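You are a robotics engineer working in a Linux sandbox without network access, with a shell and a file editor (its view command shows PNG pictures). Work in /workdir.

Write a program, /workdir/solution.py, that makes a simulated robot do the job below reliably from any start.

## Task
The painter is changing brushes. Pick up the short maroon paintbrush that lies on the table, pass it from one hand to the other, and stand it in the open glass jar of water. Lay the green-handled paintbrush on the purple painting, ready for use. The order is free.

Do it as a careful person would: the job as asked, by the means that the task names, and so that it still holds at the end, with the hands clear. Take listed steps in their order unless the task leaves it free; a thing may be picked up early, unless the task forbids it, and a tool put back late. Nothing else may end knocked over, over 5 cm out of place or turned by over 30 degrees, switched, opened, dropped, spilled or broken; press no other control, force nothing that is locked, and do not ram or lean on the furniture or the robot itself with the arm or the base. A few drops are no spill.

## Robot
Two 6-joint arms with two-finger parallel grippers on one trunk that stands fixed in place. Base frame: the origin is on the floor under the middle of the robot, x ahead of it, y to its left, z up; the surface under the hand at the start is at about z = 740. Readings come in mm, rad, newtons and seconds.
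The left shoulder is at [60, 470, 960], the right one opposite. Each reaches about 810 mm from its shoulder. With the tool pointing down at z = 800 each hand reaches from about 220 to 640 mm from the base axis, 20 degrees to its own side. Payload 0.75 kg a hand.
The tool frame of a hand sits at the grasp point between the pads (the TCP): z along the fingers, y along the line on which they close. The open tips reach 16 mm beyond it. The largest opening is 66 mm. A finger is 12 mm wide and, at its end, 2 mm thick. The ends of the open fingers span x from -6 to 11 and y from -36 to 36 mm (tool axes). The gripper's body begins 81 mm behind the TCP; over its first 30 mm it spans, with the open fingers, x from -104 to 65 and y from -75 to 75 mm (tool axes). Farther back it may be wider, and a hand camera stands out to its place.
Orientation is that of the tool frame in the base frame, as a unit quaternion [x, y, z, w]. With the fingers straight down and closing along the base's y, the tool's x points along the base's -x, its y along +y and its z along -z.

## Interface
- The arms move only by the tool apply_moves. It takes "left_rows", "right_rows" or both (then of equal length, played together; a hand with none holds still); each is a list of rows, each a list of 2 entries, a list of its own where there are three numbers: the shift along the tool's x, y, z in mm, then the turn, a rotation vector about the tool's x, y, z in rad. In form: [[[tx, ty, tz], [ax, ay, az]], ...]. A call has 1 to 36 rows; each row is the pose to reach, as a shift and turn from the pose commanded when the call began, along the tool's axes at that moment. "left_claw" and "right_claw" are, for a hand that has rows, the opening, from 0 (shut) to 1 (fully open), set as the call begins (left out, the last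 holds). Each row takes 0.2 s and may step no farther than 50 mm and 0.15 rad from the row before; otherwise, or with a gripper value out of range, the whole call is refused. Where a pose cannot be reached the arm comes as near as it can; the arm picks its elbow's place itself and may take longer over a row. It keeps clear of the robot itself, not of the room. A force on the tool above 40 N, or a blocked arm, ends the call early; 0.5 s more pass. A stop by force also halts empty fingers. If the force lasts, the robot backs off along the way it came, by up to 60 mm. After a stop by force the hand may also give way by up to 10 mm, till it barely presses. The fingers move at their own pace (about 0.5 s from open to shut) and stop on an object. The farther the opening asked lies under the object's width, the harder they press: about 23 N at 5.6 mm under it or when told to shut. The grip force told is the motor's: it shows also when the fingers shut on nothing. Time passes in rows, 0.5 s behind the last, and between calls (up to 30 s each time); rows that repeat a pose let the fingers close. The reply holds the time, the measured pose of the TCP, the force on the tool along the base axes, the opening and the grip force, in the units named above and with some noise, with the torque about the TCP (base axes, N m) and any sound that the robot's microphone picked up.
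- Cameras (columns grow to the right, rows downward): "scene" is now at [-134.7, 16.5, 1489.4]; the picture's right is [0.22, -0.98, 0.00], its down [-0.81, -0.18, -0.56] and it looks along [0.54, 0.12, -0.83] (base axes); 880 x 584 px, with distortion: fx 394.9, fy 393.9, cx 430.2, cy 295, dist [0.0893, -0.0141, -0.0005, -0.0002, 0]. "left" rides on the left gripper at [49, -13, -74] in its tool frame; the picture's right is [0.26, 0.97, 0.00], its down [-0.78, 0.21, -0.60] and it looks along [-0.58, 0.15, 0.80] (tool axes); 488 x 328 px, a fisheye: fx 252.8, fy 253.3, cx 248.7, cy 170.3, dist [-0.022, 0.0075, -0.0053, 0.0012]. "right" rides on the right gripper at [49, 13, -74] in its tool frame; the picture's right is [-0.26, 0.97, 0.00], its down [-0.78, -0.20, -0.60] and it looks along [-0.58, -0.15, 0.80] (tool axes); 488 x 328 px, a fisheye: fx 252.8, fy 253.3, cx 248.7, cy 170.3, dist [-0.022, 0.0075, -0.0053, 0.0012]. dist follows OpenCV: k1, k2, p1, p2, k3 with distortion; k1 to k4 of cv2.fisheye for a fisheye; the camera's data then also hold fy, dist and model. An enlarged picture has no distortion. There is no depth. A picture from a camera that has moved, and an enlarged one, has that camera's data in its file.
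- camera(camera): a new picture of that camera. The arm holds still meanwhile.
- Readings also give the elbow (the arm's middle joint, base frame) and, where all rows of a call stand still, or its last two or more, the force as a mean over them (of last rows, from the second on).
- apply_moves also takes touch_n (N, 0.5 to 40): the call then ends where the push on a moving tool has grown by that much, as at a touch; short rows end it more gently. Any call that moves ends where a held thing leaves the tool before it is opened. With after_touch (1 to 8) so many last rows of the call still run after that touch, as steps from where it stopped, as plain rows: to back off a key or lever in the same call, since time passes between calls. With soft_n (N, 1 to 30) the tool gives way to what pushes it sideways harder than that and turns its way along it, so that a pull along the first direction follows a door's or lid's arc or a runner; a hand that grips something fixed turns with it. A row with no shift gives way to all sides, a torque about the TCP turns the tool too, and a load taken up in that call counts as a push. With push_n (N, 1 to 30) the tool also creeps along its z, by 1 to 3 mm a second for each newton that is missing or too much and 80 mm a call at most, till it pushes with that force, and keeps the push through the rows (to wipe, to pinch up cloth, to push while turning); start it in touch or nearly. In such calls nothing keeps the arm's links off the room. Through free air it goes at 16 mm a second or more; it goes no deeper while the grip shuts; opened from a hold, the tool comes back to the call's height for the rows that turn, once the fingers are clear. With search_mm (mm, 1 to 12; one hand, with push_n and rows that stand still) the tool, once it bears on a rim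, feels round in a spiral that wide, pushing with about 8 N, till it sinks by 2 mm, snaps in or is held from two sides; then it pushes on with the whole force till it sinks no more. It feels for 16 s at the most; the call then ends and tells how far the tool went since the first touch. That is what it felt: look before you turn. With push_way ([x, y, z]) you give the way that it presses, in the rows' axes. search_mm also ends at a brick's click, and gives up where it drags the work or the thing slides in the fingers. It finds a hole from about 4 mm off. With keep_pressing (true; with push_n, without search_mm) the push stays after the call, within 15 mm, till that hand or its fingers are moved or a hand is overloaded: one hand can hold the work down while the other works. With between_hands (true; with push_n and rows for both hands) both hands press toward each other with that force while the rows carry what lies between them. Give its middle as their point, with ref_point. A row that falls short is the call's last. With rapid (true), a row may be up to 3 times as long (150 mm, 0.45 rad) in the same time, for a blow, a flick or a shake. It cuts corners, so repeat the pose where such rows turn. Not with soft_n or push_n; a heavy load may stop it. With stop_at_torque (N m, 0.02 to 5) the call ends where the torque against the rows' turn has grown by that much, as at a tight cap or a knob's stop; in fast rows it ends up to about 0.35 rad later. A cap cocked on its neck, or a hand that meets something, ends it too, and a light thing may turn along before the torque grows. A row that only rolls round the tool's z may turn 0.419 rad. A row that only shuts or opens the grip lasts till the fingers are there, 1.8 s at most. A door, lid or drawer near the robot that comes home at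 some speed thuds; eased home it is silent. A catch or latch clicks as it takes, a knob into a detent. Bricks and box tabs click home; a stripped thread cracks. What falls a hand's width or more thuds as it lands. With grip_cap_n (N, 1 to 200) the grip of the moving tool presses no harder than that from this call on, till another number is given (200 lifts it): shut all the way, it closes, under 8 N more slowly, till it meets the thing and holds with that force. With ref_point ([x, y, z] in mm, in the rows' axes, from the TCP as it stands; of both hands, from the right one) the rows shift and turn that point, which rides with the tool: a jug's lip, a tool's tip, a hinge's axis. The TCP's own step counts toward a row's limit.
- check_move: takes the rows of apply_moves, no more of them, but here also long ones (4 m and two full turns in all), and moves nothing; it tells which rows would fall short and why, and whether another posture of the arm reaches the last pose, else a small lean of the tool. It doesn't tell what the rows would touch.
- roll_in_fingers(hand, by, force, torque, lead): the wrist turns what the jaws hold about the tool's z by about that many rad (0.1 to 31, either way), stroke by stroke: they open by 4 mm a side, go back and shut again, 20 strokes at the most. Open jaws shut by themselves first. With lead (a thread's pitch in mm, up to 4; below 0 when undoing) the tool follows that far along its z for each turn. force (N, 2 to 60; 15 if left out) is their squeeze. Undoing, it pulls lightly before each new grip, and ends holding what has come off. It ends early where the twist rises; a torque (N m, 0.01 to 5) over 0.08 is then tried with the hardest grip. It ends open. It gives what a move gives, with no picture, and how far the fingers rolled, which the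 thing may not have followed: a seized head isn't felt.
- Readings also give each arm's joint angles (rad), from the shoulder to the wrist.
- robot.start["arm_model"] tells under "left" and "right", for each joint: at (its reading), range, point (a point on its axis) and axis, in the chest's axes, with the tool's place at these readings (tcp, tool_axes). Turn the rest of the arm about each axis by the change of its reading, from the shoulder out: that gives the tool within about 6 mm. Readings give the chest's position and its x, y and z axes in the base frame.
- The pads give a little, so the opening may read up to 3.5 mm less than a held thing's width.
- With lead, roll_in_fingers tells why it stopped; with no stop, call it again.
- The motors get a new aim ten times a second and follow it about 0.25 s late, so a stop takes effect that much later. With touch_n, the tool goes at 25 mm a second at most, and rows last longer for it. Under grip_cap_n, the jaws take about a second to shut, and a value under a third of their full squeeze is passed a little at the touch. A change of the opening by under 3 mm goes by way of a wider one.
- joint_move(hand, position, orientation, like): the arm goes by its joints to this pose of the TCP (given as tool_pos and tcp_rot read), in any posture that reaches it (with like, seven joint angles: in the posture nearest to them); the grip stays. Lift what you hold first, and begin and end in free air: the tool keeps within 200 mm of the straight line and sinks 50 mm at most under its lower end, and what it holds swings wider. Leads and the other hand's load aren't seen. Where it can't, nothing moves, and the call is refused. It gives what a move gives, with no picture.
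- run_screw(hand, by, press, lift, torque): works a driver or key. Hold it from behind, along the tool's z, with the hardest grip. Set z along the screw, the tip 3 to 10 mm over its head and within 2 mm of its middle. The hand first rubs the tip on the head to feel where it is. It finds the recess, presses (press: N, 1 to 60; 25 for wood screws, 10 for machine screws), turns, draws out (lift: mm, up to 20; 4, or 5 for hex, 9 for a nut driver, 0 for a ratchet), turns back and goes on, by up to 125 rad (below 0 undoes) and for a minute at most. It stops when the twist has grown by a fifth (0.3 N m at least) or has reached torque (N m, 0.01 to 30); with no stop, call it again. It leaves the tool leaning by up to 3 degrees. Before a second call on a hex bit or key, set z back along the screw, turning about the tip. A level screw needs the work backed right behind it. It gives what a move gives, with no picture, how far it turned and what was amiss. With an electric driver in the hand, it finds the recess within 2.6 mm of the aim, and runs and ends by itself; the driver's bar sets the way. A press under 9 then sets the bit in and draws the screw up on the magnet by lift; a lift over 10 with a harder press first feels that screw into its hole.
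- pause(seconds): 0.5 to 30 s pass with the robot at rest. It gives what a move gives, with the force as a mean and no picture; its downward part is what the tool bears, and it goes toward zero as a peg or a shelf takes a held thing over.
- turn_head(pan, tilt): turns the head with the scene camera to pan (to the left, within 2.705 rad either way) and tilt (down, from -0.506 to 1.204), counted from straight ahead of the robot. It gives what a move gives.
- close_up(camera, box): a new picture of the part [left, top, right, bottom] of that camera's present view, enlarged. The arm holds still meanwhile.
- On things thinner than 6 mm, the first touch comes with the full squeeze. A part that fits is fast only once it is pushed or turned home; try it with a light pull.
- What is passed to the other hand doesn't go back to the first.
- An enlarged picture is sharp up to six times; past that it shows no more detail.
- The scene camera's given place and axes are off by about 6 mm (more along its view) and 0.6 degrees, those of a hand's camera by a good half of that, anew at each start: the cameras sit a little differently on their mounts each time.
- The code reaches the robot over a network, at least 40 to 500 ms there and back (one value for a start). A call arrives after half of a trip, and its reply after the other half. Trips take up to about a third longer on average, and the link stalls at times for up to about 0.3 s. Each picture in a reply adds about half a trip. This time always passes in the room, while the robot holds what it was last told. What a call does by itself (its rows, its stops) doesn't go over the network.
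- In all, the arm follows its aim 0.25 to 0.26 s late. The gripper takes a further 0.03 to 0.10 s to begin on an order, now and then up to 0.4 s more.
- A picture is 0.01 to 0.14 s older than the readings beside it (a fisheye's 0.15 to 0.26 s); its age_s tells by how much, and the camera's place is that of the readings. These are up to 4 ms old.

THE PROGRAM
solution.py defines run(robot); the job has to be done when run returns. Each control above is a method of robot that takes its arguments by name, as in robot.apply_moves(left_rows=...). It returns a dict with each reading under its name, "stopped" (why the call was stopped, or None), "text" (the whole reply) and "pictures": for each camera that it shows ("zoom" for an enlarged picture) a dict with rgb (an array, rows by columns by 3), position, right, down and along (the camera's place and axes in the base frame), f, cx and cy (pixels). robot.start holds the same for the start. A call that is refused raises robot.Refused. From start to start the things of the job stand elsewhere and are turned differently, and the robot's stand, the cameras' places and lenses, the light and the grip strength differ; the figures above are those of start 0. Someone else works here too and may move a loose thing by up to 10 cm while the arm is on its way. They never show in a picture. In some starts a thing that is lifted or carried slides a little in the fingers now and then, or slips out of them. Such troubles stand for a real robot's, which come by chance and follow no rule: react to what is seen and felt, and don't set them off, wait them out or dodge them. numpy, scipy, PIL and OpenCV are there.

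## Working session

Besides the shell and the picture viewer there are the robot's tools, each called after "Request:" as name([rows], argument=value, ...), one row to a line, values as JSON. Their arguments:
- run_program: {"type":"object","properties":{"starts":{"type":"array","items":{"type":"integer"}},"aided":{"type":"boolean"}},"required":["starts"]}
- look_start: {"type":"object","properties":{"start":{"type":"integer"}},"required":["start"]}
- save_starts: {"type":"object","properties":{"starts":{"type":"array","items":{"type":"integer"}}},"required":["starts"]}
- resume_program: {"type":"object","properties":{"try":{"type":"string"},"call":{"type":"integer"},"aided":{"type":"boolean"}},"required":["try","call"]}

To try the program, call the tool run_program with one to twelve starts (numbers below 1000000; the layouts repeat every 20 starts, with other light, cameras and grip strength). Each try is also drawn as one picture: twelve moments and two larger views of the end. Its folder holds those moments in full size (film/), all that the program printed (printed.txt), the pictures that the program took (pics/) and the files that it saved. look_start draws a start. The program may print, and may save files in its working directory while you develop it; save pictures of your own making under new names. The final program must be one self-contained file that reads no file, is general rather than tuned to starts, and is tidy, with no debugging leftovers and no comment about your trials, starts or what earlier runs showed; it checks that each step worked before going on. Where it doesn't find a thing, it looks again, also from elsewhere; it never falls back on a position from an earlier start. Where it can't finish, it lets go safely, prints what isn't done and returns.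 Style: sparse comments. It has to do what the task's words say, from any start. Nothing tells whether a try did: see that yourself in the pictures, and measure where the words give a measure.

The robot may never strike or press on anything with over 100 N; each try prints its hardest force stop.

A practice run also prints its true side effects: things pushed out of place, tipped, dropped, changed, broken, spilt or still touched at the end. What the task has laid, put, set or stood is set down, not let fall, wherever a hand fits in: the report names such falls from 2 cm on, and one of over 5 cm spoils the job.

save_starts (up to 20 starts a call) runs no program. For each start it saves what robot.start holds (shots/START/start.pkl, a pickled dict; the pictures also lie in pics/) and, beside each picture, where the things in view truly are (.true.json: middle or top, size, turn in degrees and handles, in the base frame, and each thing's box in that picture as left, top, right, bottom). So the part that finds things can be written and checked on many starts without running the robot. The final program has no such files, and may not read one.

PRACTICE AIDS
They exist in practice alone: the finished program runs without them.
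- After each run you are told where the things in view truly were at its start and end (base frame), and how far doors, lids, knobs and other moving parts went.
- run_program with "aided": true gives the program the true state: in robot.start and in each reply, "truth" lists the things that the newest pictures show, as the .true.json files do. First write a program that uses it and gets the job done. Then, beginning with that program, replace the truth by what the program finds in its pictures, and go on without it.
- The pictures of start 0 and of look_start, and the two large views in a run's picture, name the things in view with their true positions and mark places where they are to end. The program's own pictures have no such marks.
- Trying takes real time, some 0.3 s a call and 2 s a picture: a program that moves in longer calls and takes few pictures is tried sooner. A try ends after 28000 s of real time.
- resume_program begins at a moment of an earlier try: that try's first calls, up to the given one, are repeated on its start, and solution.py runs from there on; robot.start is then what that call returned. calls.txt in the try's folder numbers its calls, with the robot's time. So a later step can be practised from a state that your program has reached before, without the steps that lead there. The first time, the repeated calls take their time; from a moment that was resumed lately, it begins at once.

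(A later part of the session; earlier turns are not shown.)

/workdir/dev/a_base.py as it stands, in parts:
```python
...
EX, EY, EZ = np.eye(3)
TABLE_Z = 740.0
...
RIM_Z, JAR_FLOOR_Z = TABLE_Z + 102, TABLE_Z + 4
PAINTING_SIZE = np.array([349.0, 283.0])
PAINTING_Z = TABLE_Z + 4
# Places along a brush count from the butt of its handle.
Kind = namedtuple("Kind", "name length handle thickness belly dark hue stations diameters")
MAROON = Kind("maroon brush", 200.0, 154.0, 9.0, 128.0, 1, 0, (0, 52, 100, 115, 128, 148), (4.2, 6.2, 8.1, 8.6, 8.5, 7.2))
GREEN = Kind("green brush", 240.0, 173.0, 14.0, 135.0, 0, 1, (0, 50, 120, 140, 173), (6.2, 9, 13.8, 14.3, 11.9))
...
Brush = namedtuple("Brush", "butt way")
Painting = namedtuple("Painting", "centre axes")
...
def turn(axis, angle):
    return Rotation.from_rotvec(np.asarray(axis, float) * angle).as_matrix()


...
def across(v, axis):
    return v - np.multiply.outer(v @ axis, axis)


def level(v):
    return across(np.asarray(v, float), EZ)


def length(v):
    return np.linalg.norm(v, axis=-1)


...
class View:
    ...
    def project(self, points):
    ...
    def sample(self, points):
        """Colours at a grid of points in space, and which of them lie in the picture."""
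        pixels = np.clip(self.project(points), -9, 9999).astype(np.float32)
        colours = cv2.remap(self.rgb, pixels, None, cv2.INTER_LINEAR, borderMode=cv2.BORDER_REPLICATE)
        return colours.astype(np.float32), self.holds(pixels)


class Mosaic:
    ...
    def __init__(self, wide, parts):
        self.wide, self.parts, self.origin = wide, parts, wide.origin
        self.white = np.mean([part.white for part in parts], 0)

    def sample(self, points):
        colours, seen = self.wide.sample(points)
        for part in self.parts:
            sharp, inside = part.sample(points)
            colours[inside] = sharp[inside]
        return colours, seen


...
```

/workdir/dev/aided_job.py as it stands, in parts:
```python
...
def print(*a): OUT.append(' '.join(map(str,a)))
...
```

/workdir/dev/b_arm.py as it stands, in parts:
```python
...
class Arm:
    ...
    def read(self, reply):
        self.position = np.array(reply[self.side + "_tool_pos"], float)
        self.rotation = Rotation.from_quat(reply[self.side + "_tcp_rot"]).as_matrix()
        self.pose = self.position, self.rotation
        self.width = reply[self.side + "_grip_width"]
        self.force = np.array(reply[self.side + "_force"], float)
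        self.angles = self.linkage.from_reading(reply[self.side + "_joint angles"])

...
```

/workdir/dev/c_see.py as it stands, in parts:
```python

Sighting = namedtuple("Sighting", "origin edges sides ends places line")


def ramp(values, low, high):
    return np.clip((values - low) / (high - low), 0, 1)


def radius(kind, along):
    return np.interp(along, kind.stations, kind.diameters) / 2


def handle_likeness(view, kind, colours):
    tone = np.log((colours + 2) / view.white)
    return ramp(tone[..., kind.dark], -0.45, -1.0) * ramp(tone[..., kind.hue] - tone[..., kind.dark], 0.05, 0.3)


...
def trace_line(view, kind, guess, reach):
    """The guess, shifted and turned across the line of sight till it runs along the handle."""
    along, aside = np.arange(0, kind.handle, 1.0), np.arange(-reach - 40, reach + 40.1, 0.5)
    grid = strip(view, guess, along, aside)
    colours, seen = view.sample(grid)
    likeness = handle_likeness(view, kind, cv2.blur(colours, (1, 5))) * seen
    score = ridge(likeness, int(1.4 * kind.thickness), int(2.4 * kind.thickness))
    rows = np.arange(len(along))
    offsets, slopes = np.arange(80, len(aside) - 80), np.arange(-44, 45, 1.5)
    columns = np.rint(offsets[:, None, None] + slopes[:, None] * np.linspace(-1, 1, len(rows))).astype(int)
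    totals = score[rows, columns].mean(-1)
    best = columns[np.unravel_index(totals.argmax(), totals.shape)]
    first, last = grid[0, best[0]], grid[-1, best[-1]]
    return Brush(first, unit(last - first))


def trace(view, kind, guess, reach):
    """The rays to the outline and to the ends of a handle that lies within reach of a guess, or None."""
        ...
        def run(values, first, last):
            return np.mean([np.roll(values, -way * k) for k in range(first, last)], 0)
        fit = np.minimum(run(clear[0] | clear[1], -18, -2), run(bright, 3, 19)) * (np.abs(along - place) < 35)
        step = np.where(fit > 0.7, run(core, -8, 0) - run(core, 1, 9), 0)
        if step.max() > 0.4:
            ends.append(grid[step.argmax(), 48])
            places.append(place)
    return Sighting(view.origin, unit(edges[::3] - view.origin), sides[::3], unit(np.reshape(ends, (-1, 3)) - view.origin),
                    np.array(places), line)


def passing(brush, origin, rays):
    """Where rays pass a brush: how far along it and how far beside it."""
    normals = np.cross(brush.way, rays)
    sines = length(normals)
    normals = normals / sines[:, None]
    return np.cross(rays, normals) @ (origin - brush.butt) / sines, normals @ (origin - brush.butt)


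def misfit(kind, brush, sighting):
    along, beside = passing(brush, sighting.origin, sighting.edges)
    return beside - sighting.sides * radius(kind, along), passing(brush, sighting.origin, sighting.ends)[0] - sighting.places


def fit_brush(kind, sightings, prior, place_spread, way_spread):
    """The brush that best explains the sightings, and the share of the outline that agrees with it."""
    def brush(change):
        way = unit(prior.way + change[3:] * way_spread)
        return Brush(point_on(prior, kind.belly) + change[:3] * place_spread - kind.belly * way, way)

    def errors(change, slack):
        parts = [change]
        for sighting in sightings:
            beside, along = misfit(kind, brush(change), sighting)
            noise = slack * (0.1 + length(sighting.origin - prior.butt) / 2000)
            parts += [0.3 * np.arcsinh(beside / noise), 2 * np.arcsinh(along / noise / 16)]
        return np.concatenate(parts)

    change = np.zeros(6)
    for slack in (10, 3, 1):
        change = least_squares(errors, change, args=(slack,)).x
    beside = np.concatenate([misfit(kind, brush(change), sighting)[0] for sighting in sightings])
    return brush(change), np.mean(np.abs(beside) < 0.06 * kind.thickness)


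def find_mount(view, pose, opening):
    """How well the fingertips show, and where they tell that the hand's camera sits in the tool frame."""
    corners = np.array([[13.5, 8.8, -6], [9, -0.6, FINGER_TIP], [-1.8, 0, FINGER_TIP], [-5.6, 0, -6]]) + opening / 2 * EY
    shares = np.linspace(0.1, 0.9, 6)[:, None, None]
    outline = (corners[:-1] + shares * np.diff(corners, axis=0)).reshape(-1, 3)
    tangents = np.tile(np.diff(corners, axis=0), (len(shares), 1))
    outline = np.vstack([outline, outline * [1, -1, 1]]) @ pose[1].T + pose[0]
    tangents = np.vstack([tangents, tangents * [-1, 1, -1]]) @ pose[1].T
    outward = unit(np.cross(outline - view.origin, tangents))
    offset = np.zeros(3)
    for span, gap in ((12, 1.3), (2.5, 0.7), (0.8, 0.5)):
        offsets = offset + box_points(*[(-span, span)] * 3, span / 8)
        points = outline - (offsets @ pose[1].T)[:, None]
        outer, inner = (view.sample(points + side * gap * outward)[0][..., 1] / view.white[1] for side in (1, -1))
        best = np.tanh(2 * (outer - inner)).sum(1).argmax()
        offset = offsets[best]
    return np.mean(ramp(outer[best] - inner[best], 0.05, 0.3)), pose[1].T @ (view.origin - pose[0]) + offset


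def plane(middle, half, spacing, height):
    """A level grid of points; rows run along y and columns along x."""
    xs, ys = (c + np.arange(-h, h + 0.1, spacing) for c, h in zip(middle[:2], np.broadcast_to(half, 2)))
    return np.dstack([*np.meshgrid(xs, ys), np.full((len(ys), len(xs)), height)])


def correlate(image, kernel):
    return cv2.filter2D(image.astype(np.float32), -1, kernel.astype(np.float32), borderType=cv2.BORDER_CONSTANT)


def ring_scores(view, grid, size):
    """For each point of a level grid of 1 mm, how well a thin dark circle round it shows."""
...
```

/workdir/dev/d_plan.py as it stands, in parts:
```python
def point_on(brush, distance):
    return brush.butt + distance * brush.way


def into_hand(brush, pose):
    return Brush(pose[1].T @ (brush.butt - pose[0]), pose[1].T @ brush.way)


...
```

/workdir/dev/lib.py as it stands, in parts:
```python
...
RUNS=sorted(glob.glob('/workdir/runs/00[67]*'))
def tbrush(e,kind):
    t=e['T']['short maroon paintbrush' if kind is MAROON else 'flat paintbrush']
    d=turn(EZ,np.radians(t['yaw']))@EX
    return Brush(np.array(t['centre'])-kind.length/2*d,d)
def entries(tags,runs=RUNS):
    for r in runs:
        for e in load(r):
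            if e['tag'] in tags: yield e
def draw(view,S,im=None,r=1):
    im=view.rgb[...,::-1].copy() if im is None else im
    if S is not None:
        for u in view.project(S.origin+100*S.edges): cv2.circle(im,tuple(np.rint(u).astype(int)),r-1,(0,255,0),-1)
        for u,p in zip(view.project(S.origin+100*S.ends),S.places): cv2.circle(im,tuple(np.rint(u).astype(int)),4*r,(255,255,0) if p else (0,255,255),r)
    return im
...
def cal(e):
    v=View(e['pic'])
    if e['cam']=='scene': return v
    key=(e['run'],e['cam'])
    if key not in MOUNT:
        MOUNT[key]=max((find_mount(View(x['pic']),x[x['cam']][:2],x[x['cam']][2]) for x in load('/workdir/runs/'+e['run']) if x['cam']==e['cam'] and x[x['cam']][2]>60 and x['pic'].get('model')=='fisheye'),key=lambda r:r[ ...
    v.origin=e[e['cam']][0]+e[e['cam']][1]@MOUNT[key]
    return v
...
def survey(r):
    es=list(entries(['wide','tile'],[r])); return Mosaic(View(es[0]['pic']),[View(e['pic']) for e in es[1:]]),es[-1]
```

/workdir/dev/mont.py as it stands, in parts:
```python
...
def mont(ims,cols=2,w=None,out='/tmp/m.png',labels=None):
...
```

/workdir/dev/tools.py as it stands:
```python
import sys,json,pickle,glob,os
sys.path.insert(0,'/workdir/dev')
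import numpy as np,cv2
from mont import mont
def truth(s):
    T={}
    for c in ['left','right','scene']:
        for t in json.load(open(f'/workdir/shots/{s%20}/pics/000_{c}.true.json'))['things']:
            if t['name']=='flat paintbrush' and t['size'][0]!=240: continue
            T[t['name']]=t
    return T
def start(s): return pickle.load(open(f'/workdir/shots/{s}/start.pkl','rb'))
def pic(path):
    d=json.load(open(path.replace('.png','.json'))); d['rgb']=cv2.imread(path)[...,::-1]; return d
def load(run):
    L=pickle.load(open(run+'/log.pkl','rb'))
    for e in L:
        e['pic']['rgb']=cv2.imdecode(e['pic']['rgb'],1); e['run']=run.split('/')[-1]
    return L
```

View /tmp/m.png

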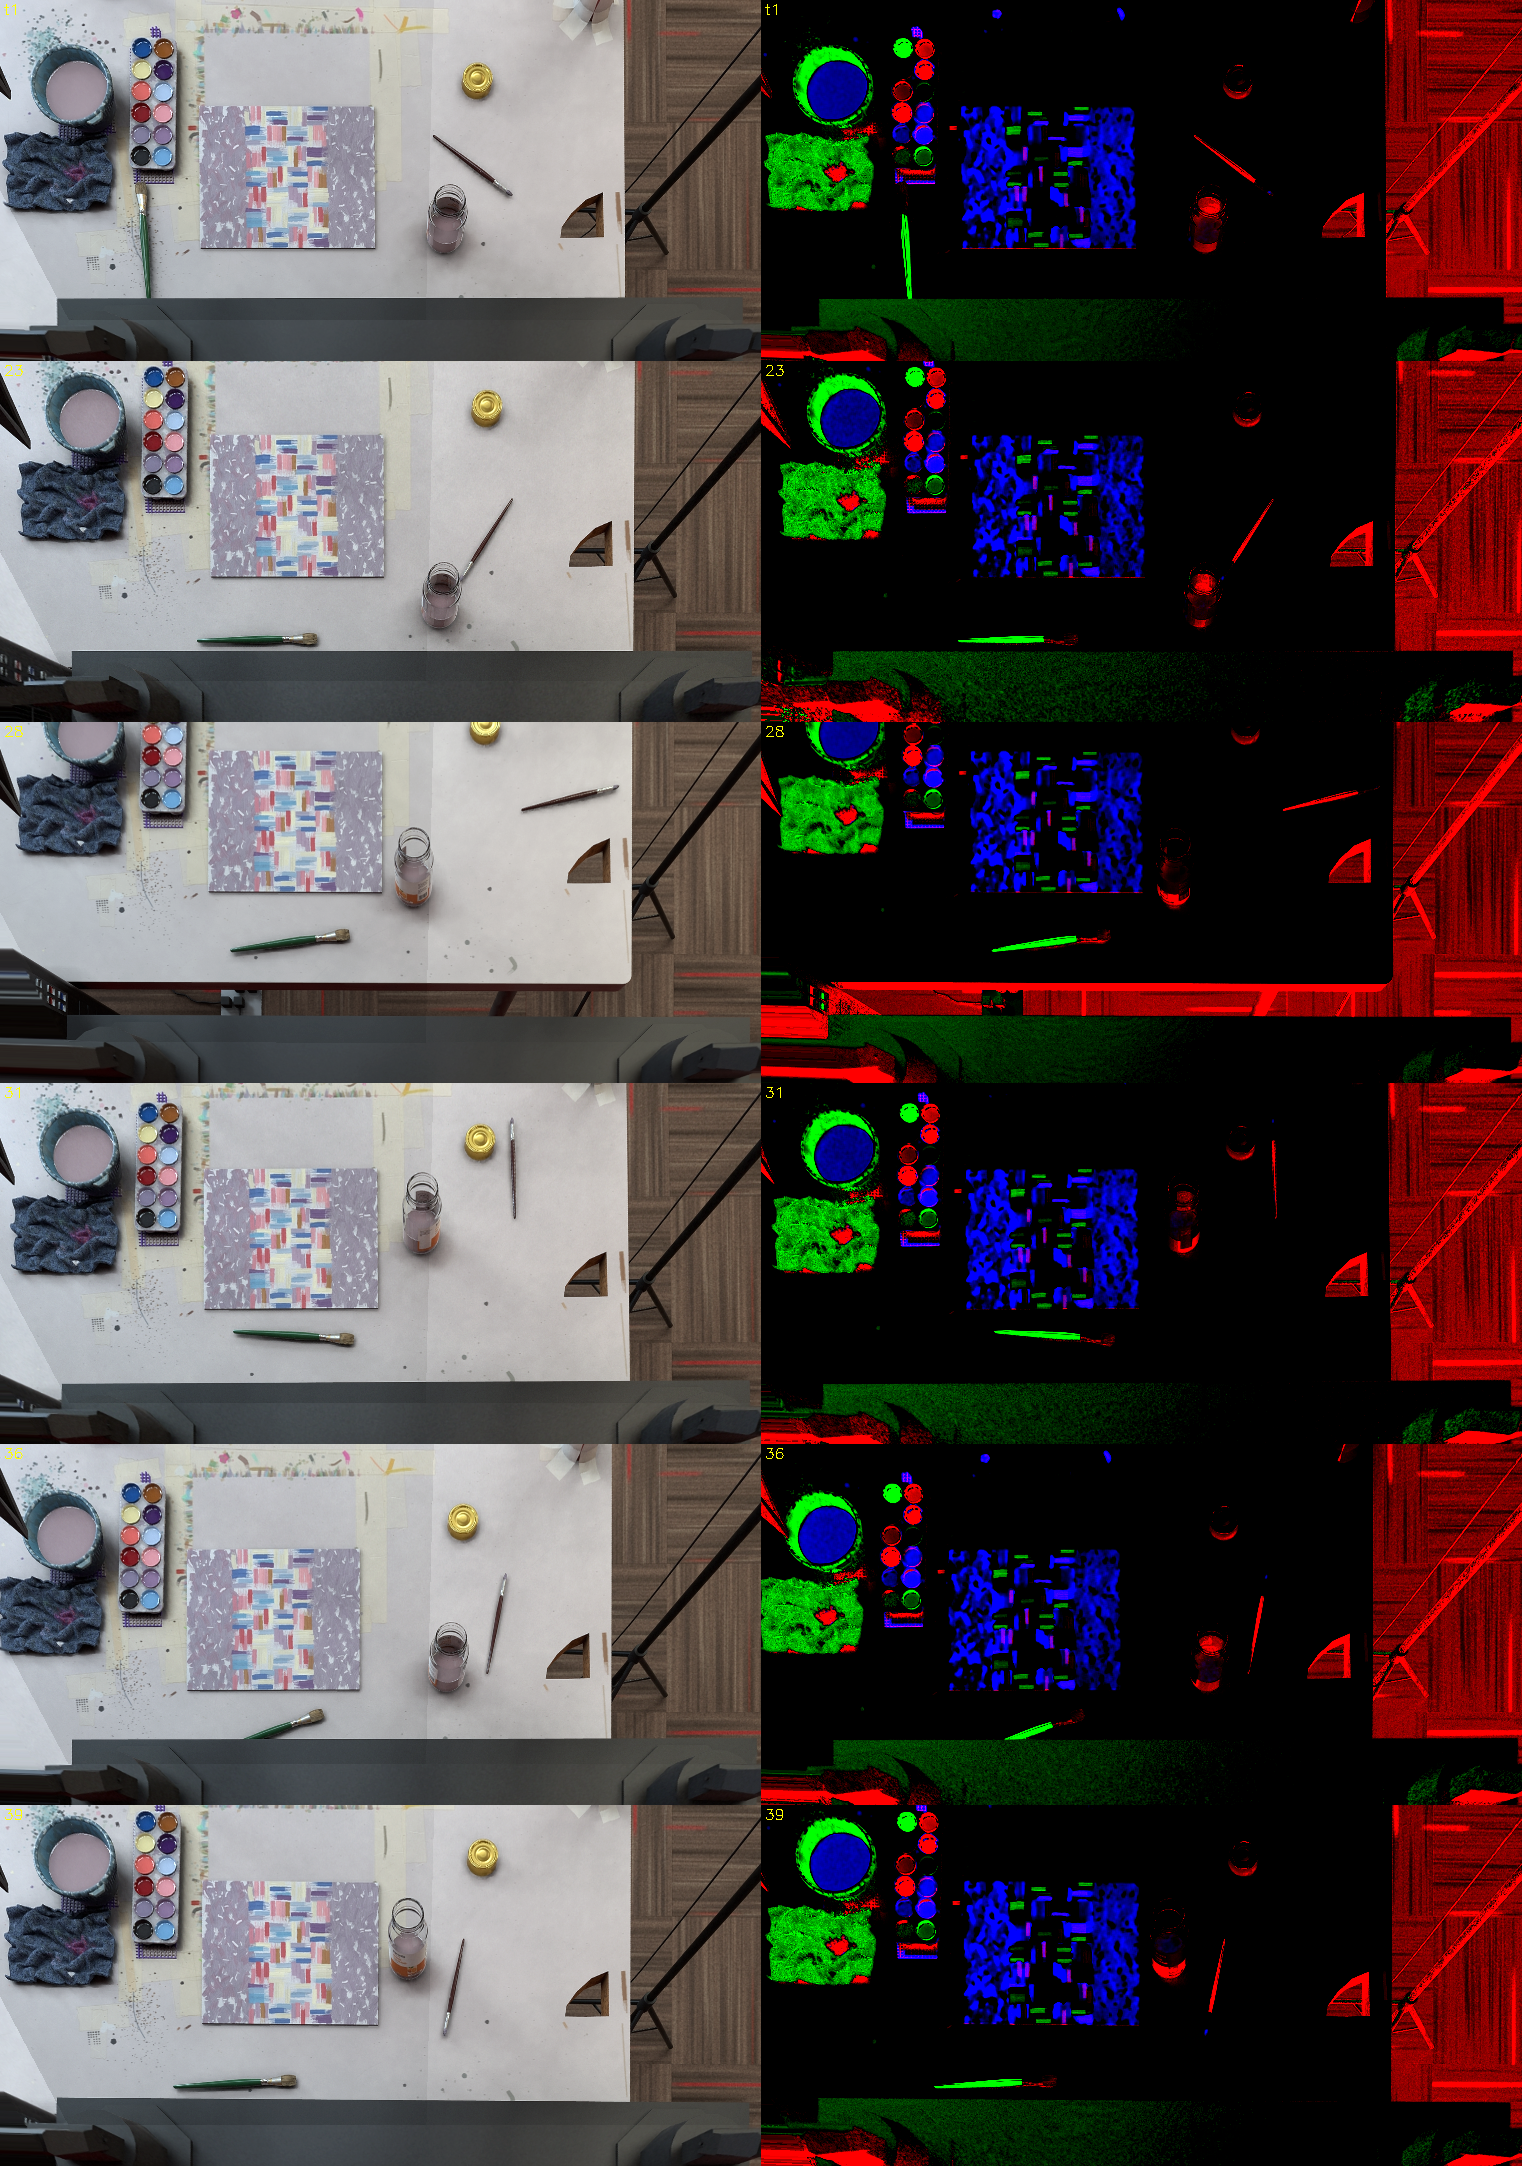

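```bash
cd /workdir; python3 - <<'E'
s=open('dev/a_base.py').read()
s=s.replace('''        self.wide, self.parts, self.origin = wide, parts, wide.origin
        self.white = np.mean([part.white for part in parts], 0)
''','''        self.wide, self.parts, self.origin, self.white = wide, parts, wide.origin, wide.white
''').replace("colours[inside] = sharp[inside]","colours[inside] = sharp[inside] * self.white / part.white")
open('dev/a_base.py','w').write(s)
s=open('dev/c_see.py').read()
s=s.replace('''    return ramp(tone[..., kind.dark], -0.45, -1.0) * ramp(tone[..., kind.hue] - tone[..., kind.dark], 0.05, 0.3)
''','''    hue = tone[..., kind.hue] - np.maximum(tone[..., kind.dark], tone[..., 2])
    return ramp(tone[..., kind.dark], -0.35, -0.8) * ramp(hue, -0.08, 0.22)
''')
s=s.replace('''    return beside - sighting.sides * radius(kind, along), passing(brush, sighting.origin, sighting.ends)[0] - sighting.places
''','''    cosines = sighting.ends @ brush.way
    facing = (sighting.places > 0) * radius(kind, kind.handle) * cosines / np.sqrt(1 - cosines ** 2)
    ends = passing(brush, sighting.origin, sighting.ends)[0] - facing
    return beside - sighting.sides * radius(kind, along), ends - sighting.places
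''')
s=s.replace('''"""The brush that best explains the sightings, and the share of the outline that agrees with it."""''','''"""The brush that best explains the sightings without straying far from the prior."""''')
s=s.replace('''    beside = np.concatenate([misfit(kind, brush(change), sighting)[0] for sighting in sightings])
    return brush(change), np.mean(np.abs(beside) < 0.06 * kind.thickness)
''','''    return brush(change)


def agreement(kind, brush, sighting):
    """About the share of the handle's outline that was seen where it belongs."""
    beside, ends = misfit(kind, brush, sighting)
    along = passing(brush, sighting.origin, sighting.edges)[0]
    outline = np.exp(-(beside / (0.06 * kind.thickness)) ** 2) * (np.abs(along / kind.handle - 0.5) < 0.52)
    return 0.8 * outline.sum() * 0.75 / kind.handle + 0.1 * np.sum(np.abs(ends) < 7)


def sight_brush(view, kind, guess, reach, place_spread, way_spread):
    """The agreement, the brush and its sighting, from one picture."""
    brush = guess
    for reach in (reach, 5):
        sighting = trace(view, kind, brush, reach)
        if sighting is None:
            return 0.0, None, None
        brush = fit_brush(kind, [sighting], guess, place_spread, way_spread)
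    return agreement(kind, brush, sighting), brush, sighting
''')
s+='''

def peak(scores, grid):
    return scores.max(), grid[np.unravel_index(scores.argmax(), scores.shape)]


def best(options):
    return max(options, key=lambda option: option[0])


def find_jar(view, middle, half, height_errors=(0,)):
    """How well the jar's glass rings show at best, and the middle of its mouth."""
    options = []
    for error in height_errors:
        grid = plane(middle, half, 1, RIM_Z + error)
        scores = sum(weight * ring_scores(view, grid + rise * EZ, size) for rise, size, weight in JAR_RINGS)
        tone = np.log(cv2.blur(view.sample(grid)[0], (25, 25)) / view.white + 0.02)
        colourless = ramp(np.ptp(tone, axis=2), 0.7, 0.4) * ramp(tone[..., 1], -1.8, -1.3)
        options.append(peak(scores * colourless, grid))
    return best(options)


def find_painting(view, middle, half):
    """How well the painting's two purple bands show at best, and the painting."""
    grid = plane(middle, half, 2, PAINTING_Z)
    colours, seen = view.sample(grid)
    red, green, blue = np.log(cv2.blur(colours, (5, 5))[::3, ::3] / view.white + 0.02).transpose(2, 0, 1)
    purple = (ramp(blue - green, 0.0, 0.07) * ramp(np.abs(red - green - 0.03), 0.16, 0.1)
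              * ramp(np.abs(green + 0.4), 0.45, 0.3) * seen[::3, ::3])
    options = []
    for yaw in np.radians(range(0, 180, 3)):
        axes = turn(EZ, yaw).T[:2]
        outside = np.abs(plane((0, 0), 264, 6, 0) @ axes.T) - PAINTING_SIZE / 2
        bands, border = (outside.max(2) < 0) & (outside[..., 0] > -95), np.abs(outside.max(2) - 13) < 13
        score, centre = peak(correlate(purple, bands / bands.sum() - border / border.sum()), grid[::3, ::3])
        options.append((score, Painting(centre, axes)))
    return best(options)


def find_lying(view, kind, middle, half, looseness=0.1):
    """The best agreement with a brush that lies on the table, and that brush."""
    grid = plane(middle, half, 2, TABLE_Z + kind.thickness / 2)
    colours, seen = view.sample(grid)
    disc = cv2.getStructuringElement(cv2.MORPH_ELLIPSE, (int(1.2 * kind.thickness) | 1,) * 2)
    ground = cv2.morphologyEx(colours[..., kind.dark], cv2.MORPH_CLOSE, disc) / view.white[kind.dark]
    thin = cv2.blur(handle_likeness(view, kind, colours) * ramp(ground, 0.35, 0.6) * seen, (3, 3))
    offsets = plane((0, 0), 90, 2, 0)
    lines = []
    for yaw in np.radians(range(0, 180, 5)):
        way = turn(EZ, yaw) @ EX
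        kernel = (np.abs(offsets @ way) < kind.handle / 2) & (length(across(offsets, way)) < 2.5)
        lines.append((*peak(correlate(thin, kernel / kernel.sum()), grid), way))
    options = []
    while lines and len(options) < 9:
        _, centre, way = best(lines)
        lines = [line for line in lines if length(across(line[1] - centre, way)) > 25 or length(line[1] - centre) > 120]
        weights = thin * (length(across(grid - centre, way)) < 6) * (length(grid - centre) < kind.handle / 2 + 10)
        centre = centre + np.average((grid - centre) @ way, weights=weights + 1e-12) * way
        for sense, place in itertools.product((1, -1), (0.35, 0.7)):
            guess = Brush(centre - sense * place * kind.handle * way, sense * way)
            options.append(sight_brush(view, kind, guess, 12, [40, 40, 4 * looseness], [0.3, 0.3, 0.05 * looseness])[:2])
        if best(options)[0] > 0.75:
            break
    return best(options)
'''
s=s.replace('''Sighting = namedtuple("Sighting", "origin edges sides ends places line")
''','''Sighting = namedtuple("Sighting", "origin edges sides ends places")
JAR_RINGS = ((7, 26.1, -0.15), (0, 26.1, 0.45), (-6, 26.6, 0.1), (-11, 23.4, 0.2), (-20, 26.6, 0.2), (-31, 35.2, 0.2))
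''').replace("np.array(places), line)","np.array(places))")
s=s.replace('''        best = np.tanh(2 * (outer - inner)).sum(1).argmax()
        offset = offsets[best]
    return np.mean(ramp(outer[best] - inner[best]''','''        k = np.tanh(2 * (outer - inner)).sum(1).argmax()
        offset = offsets[k]
    return np.mean(ramp(outer[k] - inner[k]''')
s=s.replace('''    best = columns[np.unravel_index(totals.argmax(), totals.shape)]
    first, last = grid[0, best[0]], grid[-1, best[-1]]
''','''    first, last = grid[rows, peak(totals, columns)[1]][[0, -1]]
''')
open('dev/c_see.py','w').write(s)
E
cat > /tmp/a.py <<'E'
exec(open('/workdir/dev/lib.py').read())
import time
from multiprocessing import Pool
cv2.setNumThreads(1)
def err(r,e,kind):
    q,b=r; t=tbrush(e,kind)
    return 'NONE' if b is None else f'{q:.2f}{(point_on(b,kind.belly)-point_on(t,kind.belly)).round().astype(int)}{np.degrees(np.arccos(min(1,b.way@t.way))):.0f}'
def job(r):
    v,e=survey(r); M,H=(500,60),(350,700); t0=time.time()
    s,j=find_jar(v,M,H); t1=time.time(); sp,P=find_painting(v,M,H); t2=time.time(); T=e['T']
    o=f"{r[-2:]} jar {s:.2f}{(j-T['glass jar']['centre'])[:2]} paint {sp:.2f}{(P.centre-T['painted canvas panel']['centre'])[:2]}{(np.degrees(np.arctan2(*P.axes[0,1::-1]))-T['painted canvas panel']['yaw'])%180-90:.0f}"
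    o+=' false %.2f'%max(find_jar(v,(500,j[1]+d),(350,340))[0] for d in (-400,400))
    for k in (MAROON,GREEN): o+=' '+k.name[0]+err(find_lying(v,k,M,H),e,k)
    t3=time.time(); o+='\n     '
    for e in entries(['look_m','low_m','look_g','low_g'],[r]):
        k=GREEN if e['tag'][-1]=='g' else MAROON
        o+=' '+e['tag']+err(find_lying(cal(e),k,point_on(tbrush(e,k),80),170,1),e,k)
    return o+f' t {t1-t0:.1f} {t2-t1:.1f} {t3-t2:.1f} {time.time()-t3:.1f}'
print(os.cpu_count())
print(*Pool(4).map(job,RUNS),sep='\n')
E
OMP_NUM_THREADS=1 python3 /tmp/a.py
```

```text
2
t1 jar 0.46[-3. 14.] paint 0.81[-4. 18.]-0 false 0.17 m0.96[-4 16  1]1 g0.53[-6 18  0]0
      look_m0.76[ 0  1 -3]3 low_m0.68[-1 -2 -3]2 look_g0.65[ 4  2 -8]2 low_g0.49[ 5  2 -7]2 t 6.4 0.5 11.4 10.8
20 jar 0.45[-9.  6.] paint 0.79[-10.   6.]-0 false 0.17 m0.94[-8  7  0]1 g0.65[-8  4  0]1
      look_m0.92[ 7 -5  0]3 low_m0.84[ 2 -2 -2]3 look_g0.93[  7   8 -15]2 low_g0.96[  1   0 -12]1 t 7.4 0.5 11.3 8.1
23 jar 0.44[10. -2.] paint 0.83[12.  0.]0 false 0.15 m0.95[10 -1  0]1 g0.67[10 -4  0]0
      look_m0.92[-9  5  0]7 low_m0.84[-3  1  1]7 look_g0.65[  0   7 -12]4 low_g0.55[-2  1 -8]7 t 7.3 0.5 10.8 11.2
24 jar 0.50[ -2. -10.] paint 0.70[-4. -8.]0 false 0.17 m0.97[ -7 -13   0]0 g0.63[ 0 -3  0]1
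      look_m0.62[-2 -2 -1]3 low_m0.59[ 0 -3 -2]3 look_g0.68[ 1 -6 -9]3 low_g0.57[ 0 -6 -8]4 t 6.9 0.5 11.7 11.6
28 jar 0.47[2. 2.] paint 0.84[2. 0.]-0 false 0.16 m0.90[0 3 0]1 g0.68[3 1 0]1
      look_m0.70[ 2  3 -3]1 low_m0.55[1 0 0]1 look_g0.66[-4 -5 -7]4 low_g0.49[ 1 -3 -8]5 t 6.9 0.5 11.8 10.1
29 jar 0.49[1. 2.] paint 0.77[0. 0.]0 false 0.15 m0.93[1 2 1]0 g0.63[2 2 0]0
      look_m0.84[-1  1  2]4 low_m0.85[0 0 0]4 look_g0.69[  1 -12  -9]6 low_g0.46[-16 131   3]157 t 6.8 0.5 11.4 9.7
31 jar 0.47[-7. 10.] paint 0.85[-12.  12.]0 false 0.14 m0.82[-12  11   1]0 g0.69[-8 10  0]0
      look_m0.30[ 1 -2  0]5 low_m0.44[1 5 0]5 look_g0.66[ -6 -18  -7]3 low_g0.56[ -3 -15  -6]5 t 6.9 0.5 11.8 10.8
33 jar 0.46[-7. 12.] paint 0.77[-7. 15.]0 false 0.14 m0.66[-10  12   1]0 g0.75[-7 13  0]1
      look_m0.78[7 4 1]1 low_m0.76[ 3  3 -1]2 look_g0.57[ 3  2 -8]2 low_g0.52[ 5  3 -7]2 t 6.8 0.5 10.7 9.4
36 jar 0.47[ 2. -3.] paint 0.79[-4. -8.]-0 false 0.14 m0.89[ 1 -4  1]1 g0.32[ 1 -6  0]1
      look_m0.63[ 0 -6  0]4 low_m0.53[ 1 -5 -2]4 look_g0.62[  0   6 -10]4 low_g0.54[ 2  2 -8]6 t 5.8 0.4 8.1 7.5
38 jar 0.44[-13.  -1.] paint 0.75[-18.  -6.]-0 false 0.15 m0.96[-15   1   0]0 g0.60[-12  -4   0]0
      look_m0.65[-8 -2  2]1 low_m0.47[-2 -2  0]2 look_g0.67[  2 -11 -10]4 low_g0.51[  2  -8 -10]4 t 5.7 0.4 8.6 7.9
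39 jar 0.50[4. 7.] paint 0.75[ 6. 12.]-0 false 0.14 m0.90[2 8 0]1 g0.61[ 4 15  0]1
      look_m0.90[-9  9  1]4 low_m0.90[-4  4 -1]3 look_g0.71[-6 -7 -4]5 low_g0.54[-2 -5 -2]5 t 6.1 0.6 8.1 6.9
```

```bash
cd /workdir; python3 - <<'E'
s=open('dev/a_base.py').read()
a=s.index('Kind = named'); b=s.index('TAKE_AT')
s=s[:a]+'''Kind = namedtuple("Kind", "name length handle thickness belly dark hue")
MAROON = Kind("maroon brush", 200.0, 154.0, 9.0, 128.0, dark=1, hue=0)
GREEN = Kind("green brush", 240.0, 173.0, 14.0, 135.0, dark=0, hue=1)
HANDLE_PROFILE = (0, 0.33, 0.65, 0.76, 0.84, 1), (0.44, 0.66, 0.885, 0.94, 0.93, 0.77)
'''+s[b:]
open('dev/a_base.py','w').write(s)
s=open('dev/c_see.py').read()
s=s.replace("np.interp(along, kind.stations, kind.diameters) / 2","np.interp(along / kind.handle, *HANDLE_PROFILE) * kind.thickness / 2")
open('dev/c_see.py','w').write(s)
E
cat > /tmp/a.py <<'E'
exec(open('/workdir/dev/lib.py').read())
for tags,kind in [(['low_m'],MAROON),(['look_m'],MAROON),(['take_near'],MAROON),(['low_g'],GREEN),(['look_g'],GREEN)]:
  A=[];W=[];Z=[];E=[];Q=[]
  for e in entries(tags):
    v=cal(e); g=Brush(*e['guess'])
    q,b,S=sight_brush(v,kind,g,30,*(([40,40,4],[.3,.3,.05]) if 'take' not in tags[0] else (15,.1)))
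    if S is None: continue
    a,d=passing(b,S.origin,S.edges); A+=list(a/kind.handle);W+=list(2*d*S.sides/kind.thickness); Q.append(q)
    if 'take' in tags[0]: h=into_hand(b,e['left'][:2]); Z.append(point_on(h,-h.butt[0]/h.way[0])[2])
    else: Z.append(point_on(b,kind.belly)[2]-740-kind.thickness/2)
    if len(S.ends)==2: E.append(np.diff(misfit(kind,b,S)[1])[0])
  A=np.array(A);W=np.array(W); print(tags,np.array(Z),np.mean(Z).round(1),np.array(E),np.mean(Q).round(2))
  from scipy.stats import trim_mean
  print('   ',*[f'{s:.2f}:{trim_mean(W[abs(A-s)<.025],.2):.3f}' for s in np.arange(.025,1,.05)])
E
python3 /tmp/a.py
```

```text
['low_m'] [-2.2 -0.6  2.3 -1.1  1.   1.  -0.  -0.  -1.2  1.3 -0.1] 0.0 [0.3 0.1] 0.67
    0.03:0.432 0.08:0.480 0.13:0.512 0.18:0.541 0.23:0.589 0.28:0.630 0.33:0.661 0.38:0.678 0.43:0.721 0.48:0.771 0.53:0.804 0.58:0.837 0.63:0.868 0.68:0.906 0.73:0.925 0.78:0.940 0.83:0.943 0.88:0.897 0.93:0.837 0.98:0.781
['look_m'] [-2.3  1.   1.  -0.5 -1.4  2.2 -0.2  1.5  1.   2.9  1.4] 0.6 [-0.4 -1.5 -0.2 -1.4] 0.72
    0.03:0.413 0.08:0.472 0.13:0.512 0.18:0.551 0.23:0.594 0.28:0.628 0.33:0.656 0.38:0.701 0.43:0.745 0.48:0.769 0.53:0.802 0.58:0.848 0.63:0.875 0.68:0.904 0.73:0.926 0.78:0.944 0.83:0.944 0.88:0.889 0.93:0.839 0.98:0.787
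['take_near'] [ 4.7  4.8 13.4  1.4 -0.7 -2.4  0.9  3.8 -1.9 -2.7] 2.1 [] 0.59
    0.03:0.439 0.08:0.488 0.13:0.515 0.18:0.552 0.23:0.596 0.28:0.620 0.33:0.657 0.38:0.701 0.43:0.737 0.48:0.760 0.53:0.802 0.58:0.836 0.63:0.855 0.68:0.897 0.73:0.908 0.78:1.152 0.83:nan 0.88:nan 0.93:nan 0.98:nan
['low_g'] [-1.6 -5.4 -2.5 -1.7 -0.1 -1.   1.4 -1.7 -1.5 -2.2  3.5] -1.2 [2.4] 0.54
    0.03:0.399 0.08:0.451 0.13:0.453 0.18:0.500 0.23:0.550 0.28:0.600 0.33:0.650 0.38:0.688 0.43:0.752 0.48:0.786 0.53:0.801 0.58:0.842 0.63:0.867 0.68:0.901 0.73:0.917 0.78:0.943 0.83:0.937 0.88:0.893 0.93:0.840 0.98:0.784
['look_g'] [ 0.5 -6.4 -3.5 -0.4  1.5 -1.5  1.5 -0.5 -2.7 -2.2  4.1] -0.9 [1.6] 0.68
    0.03:0.389 0.08:0.441 0.13:0.477 0.18:0.510 0.23:0.556 0.28:0.617 0.33:0.650 0.38:0.699 0.43:0.729 0.48:0.752 0.53:0.799 0.58:0.845 0.63:0.855 0.68:0.900 0.73:0.921 0.78:0.944 0.83:0.947 0.88:0.895 0.93:0.839 0.98:0.780
```

```bash
cd /workdir/runs; for r in 007_start*; do echo $r $(grep -E "^(grasp|touch|narrow)" $r/out.txt | sed 's/grasp [a-z]* brush//; s/  */ /g' | tr '\n' ' '); done; tail -8 007_start29/out.txt | cut -c1-250; for r in 007_start*; do grep -E "^(offered|over)" $r/out.txt | cut -c1-52 | tr '\n' ' '; echo; done; ls 007_start29; tail -5 007_start29/calls.txt | cut -c1-300
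```

```text
007_start20 0.38 [ 265. -190. 755.] [-0.15 -0.09 -0.98] touch True [-2.1 -2.5 0.5] [-3.4 -5. 7.9] narrow [-1.8 -2. 0.2] [1.2 0.3 7.5] 1.04 [261. 378. 756.] [-0.27 0.06 -0.96] touch True [-0.7 0.2 4.2] [1. 0.7 7.4] narrow [-1.7 -0.2 1.9] [-0.8 0.2 6.3]
007_start23 0.1 [ 422. -137. 756.] [ 0. 0. -1.] touch True [-1. -0.9 3.8] [-5.7 -5.3 8.2] narrow [-0.7 -0.8 3.5] [-1.2 -2.1 7.8] 1.39 [245. 294. 755.] [-0.41 -0.01 -0.91] touch True [-2.5 3.4 7.9] [-6.6 6.7 6.3] narrow [-2.6 2.8 4.7] [-6.1 5.2 6.4]
007_start24 0.44 [ 612. -273. 755.] [ 0.13 -0.11 -0.98] touch True [-1.1 0.5 2.6] [-13.5 -4.5 6.2] narrow [-0.7 0.4 2.3] [4.4 2.2 6.8] 0.78 [268. 310. 756.] [-0.14 0.01 -0.99] touch True [-2. 1.5 3.8] [0.9 1.1 8.7] narrow [-2.6 2. 2.4] [-0.3 1.7 9.2]
007_start28 0.96 [ 661. -345. 755.] [ 0.27 0.06 -0.96] touch True [-1.3 0.1 8.2] [-16.1 -3.1 10.2] narrow [-0.8 -0.4 5.3] [-15.5 -2.7 9.3] 0.06 [367. 223. 756.] [ 0. 0. -1.] touch True [-0.3 1.7 2.4] [0.4 0.3 9. ] narrow [-1.1 0.9 2.4] [-2.6 1.9 5.8]
007_start29 0.03 [ 475. -161. 756.] [ 0. 0. -1.] touch True [-2.8 -0.9 0. ] [-10.6 -8.6 9.4] narrow [-3.4 1.5 -0.1] [-9.1 -5.8 9. ] 0.08 [309. 326. 756.] [ 0. 0. -1.] touch True [-0.2 0.9 0.3] [-3.5 2.4 12.9]
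007_start31 1.66 [ 666. -216. 754.] [ 0.5 0.02 -0.87] touch True [-2.3 1.3 6.6] [-16.7 -8.5 6.1] narrow [-3.2 1. 5.4] [-10.1 -4.6 5.7] 0.07 [311. 208. 756.] [ 0. 0. -1.] touch True [-0.6 3.2 2.8] [-3.7 4.2 9.7] narrow [0.3 2.9 2.4] [-0.6 2.7 10.4]
007_start33 0.43 [ 275. -431. 756.] [ 0. 0. -1.] touch True [-0.8 -1. 0.8] [-0.3 0.6 -4.4] narrow [-1. -1.2 0.7] [4.5 1. 1. ] 0.85 [624. 248. 756.] [ 0.22 -0.04 -0.98] touch True [-2.3 1.4 4.6] [-7.2 2.3 6.5] narrow [-1.8 1.4 3.2] [-12. 5.2 6.8]
007_start36 0.06 [ 471. -172. 756.] [ 0. 0. -1.] touch True [-3.3 -0.4 -0.1] [-10.8 -5.9 10.1] narrow [-2.8 -3.5 -0.8] [-8.6 -7.5 9.8] 1.48 [236. 276. 756.] [-0.13 -0.05 -0.99] touch True [-0.2 0.9 4. ] [-0.2 0.8 0. ] narrow [0.4 0.4 3.8] [-2.5 3. 4.3]
007_start38 0.23 [ 557. -237. 756.] [ 0. 0. -1.] touch True [-2.3 0.3 1.1] [-14.4 -6. 9. ] narrow [-1.8 -1.2 0.9] [-1.8 -0.5 11.7] 0.08 [309. 358. 756.] [ 0. 0. -1.] touch True [-0.3 1. 0.2] [-4.7 1.3 13.1] narrow [1.6 0.9 0.1] [-1.6 2.8 11.7]
007_start39 1.18 [407. -88. 755.] [ 0.17 -0.03 -0.98] touch True [-3.4 -3.2 3.1] [-14.4 -15.4 10.3] narrow [-2.7 -2.1 2.2] [-10.9 -8.1 9.8] 1.36 [253. 321. 755.] [-0.41 -0.03 -0.91] touch True [-3.1 2. 12.3] [-4.6 5.9 13.2] narrow [-3. 1.4 8.5] [-7.1 6.7 13.6]
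dip: w 3.2 true-est [-2.  0.  0.] yaw -10.0 est 117 tilt 86 z [827.0, 1028.0] estel -89 lag [-2.  1. -4.] q [ 0.  -0.1 -0. ] F [-0.6 -1.9  5.9]
dip: w 3.2 true-est [-2. -0.  0.] yaw -14.0 est 124 tilt 87 z [762.0, 963.0] estel -89 lag [-2.  0. -4.] q [ 0.  -0.3 -0. ] F [ 1.8 -1.   5.9]
True
bottom: w 3.2 true-est [-2. -1.  1.] yaw -12.0 est 91 tilt 86 z [743.0, 944.0] estel -90 lag [-1.  0. -3.] q [ 0.  -0.4 -0. ] F [ 1.  -1.7  2.5]
released: w 65.8 true-est [-16.  10.  -1.] yaw -32.0 est 127 tilt 83 z [742.0, 938.0] estel -89 lag [-1.  1. -6.] q [ 0.  -0.4 -0. ] F [ 1.5 -3.5  3.5]
grasp green brush 0.08 [309. 326. 756.] [ 0.  0. -1.]
touch True [-0.2  0.9  0.3] [-3.5  2.4 12.9]
   TEXT apply_moves ['stops so far: 1, the hardest at 40 N', 'stopped in row 1 (left hand): the force on the tool passed its limit at 40 N (the readings are from after the stop); the commanded pose is now the measured one']
offered: w 7.8 true-est [ 7. -6.  8.] yaw 12.0 est 1 over: w 5.5 true-est [14.  8. 17.] yaw 137.0 est 120 
offered: w 8.1 true-est [-17.  13. -18.] yaw 0.0 est over: w 5.4 true-est [ 9. -5.  7.] yaw 139.0 est 110 
offered: w 7.6 true-est [-1.  4. -3.] yaw 1.0 est 0  over: w 5.0 true-est [-0.  1. -2.] yaw 126.0 est 129 
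offered: w 7.8 true-est [-6.  4. -4.] yaw 4.0 est -0 over: w 4.8 true-est [ -9. -13.  -5.] yaw 62.0 est 1 
offered: w 7.8 true-est [-2.  1.  1.] yaw 15.0 est 1 over: w 3.2 true-est [-2. -3. -3.] yaw 10.0 est 120  
offered: w 7.6 true-est [ 24. -12.   3.] yaw -23.0 e over: w 0.0 true-est [-13.   8. -12.] yaw -29.0 est  
offered: w 8.0 true-est [-4.  1.  3.] yaw 3.0 est -0 over: w 5.4 true-est [-1. -4. -1.] yaw -79.0 est -68 
offered: w 7.5 true-est [-0. -2. 10.] yaw -17.0 est  over: w 5.1 true-est [  1. -14.   8.] yaw -76.0 est  
offered: w 7.6 true-est [ 2.  2. -2.] yaw -15.0 est  over: w 3.2 true-est [-9.  2. -7.] yaw 130.0 est 149 
offered: w 7.4 true-est [-8.  3. -5.] yaw 2.0 est 0  over: w 5.0 true-est [ -5. -11.  -5.] yaw -13.0 est  
calls.txt
film
film.png
log.pkl
out.txt
pics
printed.txt
solution.py
131 184.1 s apply_moves
132 185.2 s apply_moves
133 186.2 s apply_moves
134 187.3 s apply_moves
135 188.2 s apply_moves
```

```bash
cd /workdir; cat > /tmp/a.py <<'E'
exec(open('/workdir/dev/lib.py').read())
ims=[];lab=[]
for r in RUNS:
  es=list(entries(['dip_scene','dip_hand'],[r]))
  for k in range(0,min(len(es),4),2):
    Ss=[];o=r[-2:]
    for e in es[k:k+2]:
        v=cal(e); g=Brush(*e['guess']); jar=level(e['T']['glass jar']['centre'])+RIM_Z*EZ
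        g=Brush(g.butt+[10,-10,8],g.way)
        s,j=find_jar(v,jar,85,(0,) if e['cam']=='scene' else range(-16,17,8))
        q,b,S=sight_brush(v,MAROON,g,40,15,.1)
        o+=f' | jar {s:.2f}{(j-jar).astype(int)} q {q:.2f} {S.places if S else ""}'
        if k==0:
            im=draw(v,S,r=2); cv2.circle(im,tuple(v.project(j).astype(int)),4,(0,0,255),-1); u=int(v.project(j)[0]); ims.append(cv2.resize(im[:,max(u-150,0):u+150],(240,420))); lab.append(r[-2:])
        if S: Ss.append(S._replace(origin=S.origin+jar-j))
    if Ss:
        b=fit_brush(MAROON,Ss,g,15,.1); t=e['T']['short maroon paintbrush']
        o+=f" => {point_on(b,100)-t['centre']} tilt {np.degrees(np.arcsin(-b.way[2])):.0f}/{t['tilt']} rim {(point_on(b,(RIM_Z-b.butt[2])/b.way[2])-jar)[:2]}"
    print(o)
mont(ims,8,labels=lab)
E
python3 /tmp/a.py
```

```text
t1 | jar 0.44[-3 14  0] q 0.84 [  0. 154.] | jar 0.39[1 3 0] q 0.65 [154.] => [ 1.  -1.6 -0.4] tilt 86/89 rim [0.5 5.4]
t1 | jar 0.42[-4 14  0] q 0.71 [154.] | jar 0.38[0 3 0] q 0.82 [  0. 154.] => [ 1.6 -1.4 -0.7] tilt 87/89 rim [-1.7  4.7]
20 | jar 0.45[-9  6  0] q 0.82 [  0. 154.] | jar 0.41[ 5 -8 -8] q 0.39 [] => [-7.8  0.1  7.4] tilt 88/91 rim [2.6 7.6]
20 | jar 0.41[-9  6  0] q 0.81 [  0. 154.] | jar 0.37[ 4 -8 -8] q 0.67 [154.] => [-3.8 -0.1  3.4] tilt 88/91 rim [-0.4  2. ]
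23 | jar 0.44[10 -2  0] q 0.82 [0] | jar 0.40[-10   8  16] q 0.41 [154.] => [  8.8  -1.3 -12.5] tilt 80/93 rim [-7.3  7.7]
23 | jar 0.43[10 -2  0] q 0.83 [0] | jar 0.37[-10   7  16] q 0.54 [] => [ 7.  -1.3 -5.4] tilt 81/93 rim [-4.3  5.4]
24 | jar 0.47[ -2 -11   0] q 0.65 [154.] | jar 0.48[1 1 0] q 0.58 [154.] => [ 4.7  0.1 -0.4] tilt 82/90 rim [-9.2 12. ]
24 | jar 0.47[ -2 -11   0] q 0.73 [  0. 154.] | jar 0.45[1 1 0] q 0.63 [154.] => [ 4.1 -0.2 -1.3] tilt 83/90 rim [-2.1  6.5]
28 | jar 0.44[2 1 0] q 0.60 [0] | jar 0.37[3 9 8] q 0.59 [154.] => [ 0.3  0.5 -1.7] tilt 88/88 rim [1.6 3.2]
28 | jar 0.44[2 1 0] q 0.75 [  0. 154.] | jar 0.35[2 9 8] q 0.61 [154.] => [ 1.5  0.2 -1. ] tilt 88/89 rim [3.3 3.5]
29 | jar 0.46[0 2 0] q 0.76 [  0. 154.] | jar 0.43[-3  1  0] q 0.55 [154.] => [-4.9 -0.3  2.3] tilt 84/86 rim [5.8 0.9]
29 | jar 0.45[0 2 0] q 0.75 [  0. 154.] | jar 0.42[-3  1  0] q 0.60 [154.] => [-3.4 -0.9  2.5] tilt 83/86 rim [ 5.9 -1.1]
31 | jar 0.45[-7 10  0] q 0.17 [154.] | jar 0.37[  0 -10 -16] q 0.63 [154.] => [-10.4  -1.2   5.3] tilt 83/89 rim [1.6 4.2]
31 | jar 0.45[-7 10  0] q 0.16 [154.] | jar 0.35[ -1  -9 -16] q 0.64 [154.] => [-4.1  4.7  5.3] tilt 80/88 rim [ 0.1 -9.4]
33 | jar 0.37[-8 12  0] q 0.58 [  0. 154.] | jar 0.37[ 7 -1 16] q 0.58 [154.] => [-4.6  0.1 -0.9] tilt 86/89 rim [-4.3  5. ]
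33 | jar 0.27[-7 12  0] q 0.60 [  0. 154.] | jar 0.38[10  4  8] q 0.60 [154.] => [-4.4 -0.2  3.1] tilt 84/88 rim [-3.9  2.6]
36 | jar 0.45[ 2 -3  0] q 0.82 [  0. 154.] | jar 0.37[ -5 -13  -8] q 0.54 [] => [-3.8  1.4  4.5] tilt 80/93 rim [  4.6 -15.1]
36 | jar 0.45[ 2 -3  0] q 0.69 [154.] | jar 0.37[ -5 -13  -8] q 0.61 [] => [-3.1  1.4  2. ] tilt 79/94 rim [  3.5 -13.8]
38 | jar 0.24[-4 -5  0] q 0.37 [0] | jar 0.33[-2  0 -8] q 0.83 [  0. 154.] => [-2.8  2.1  1.5] tilt 70/89 rim [-23.8  24.6]
38 | jar 0.14[-51  10   0] q 0.00  | jar 0.44[-8  2 -8] q 0.00 
39 | jar 0.49[4 7 0] q 0.61 [154.] | jar 0.43[-3  9  8] q 0.61 [154.] => [ 0.8 -0.1 -0.9] tilt 88/88 rim [ 3.6 -2. ]
39 | jar 0.48[4 7 0] q 0.75 [  0. 154.] | jar 0.42[-3  9  8] q 0.64 [154.] => [ 0.5 -0.6 -0.3] tilt 87/88 rim [5.1 2.2]
```

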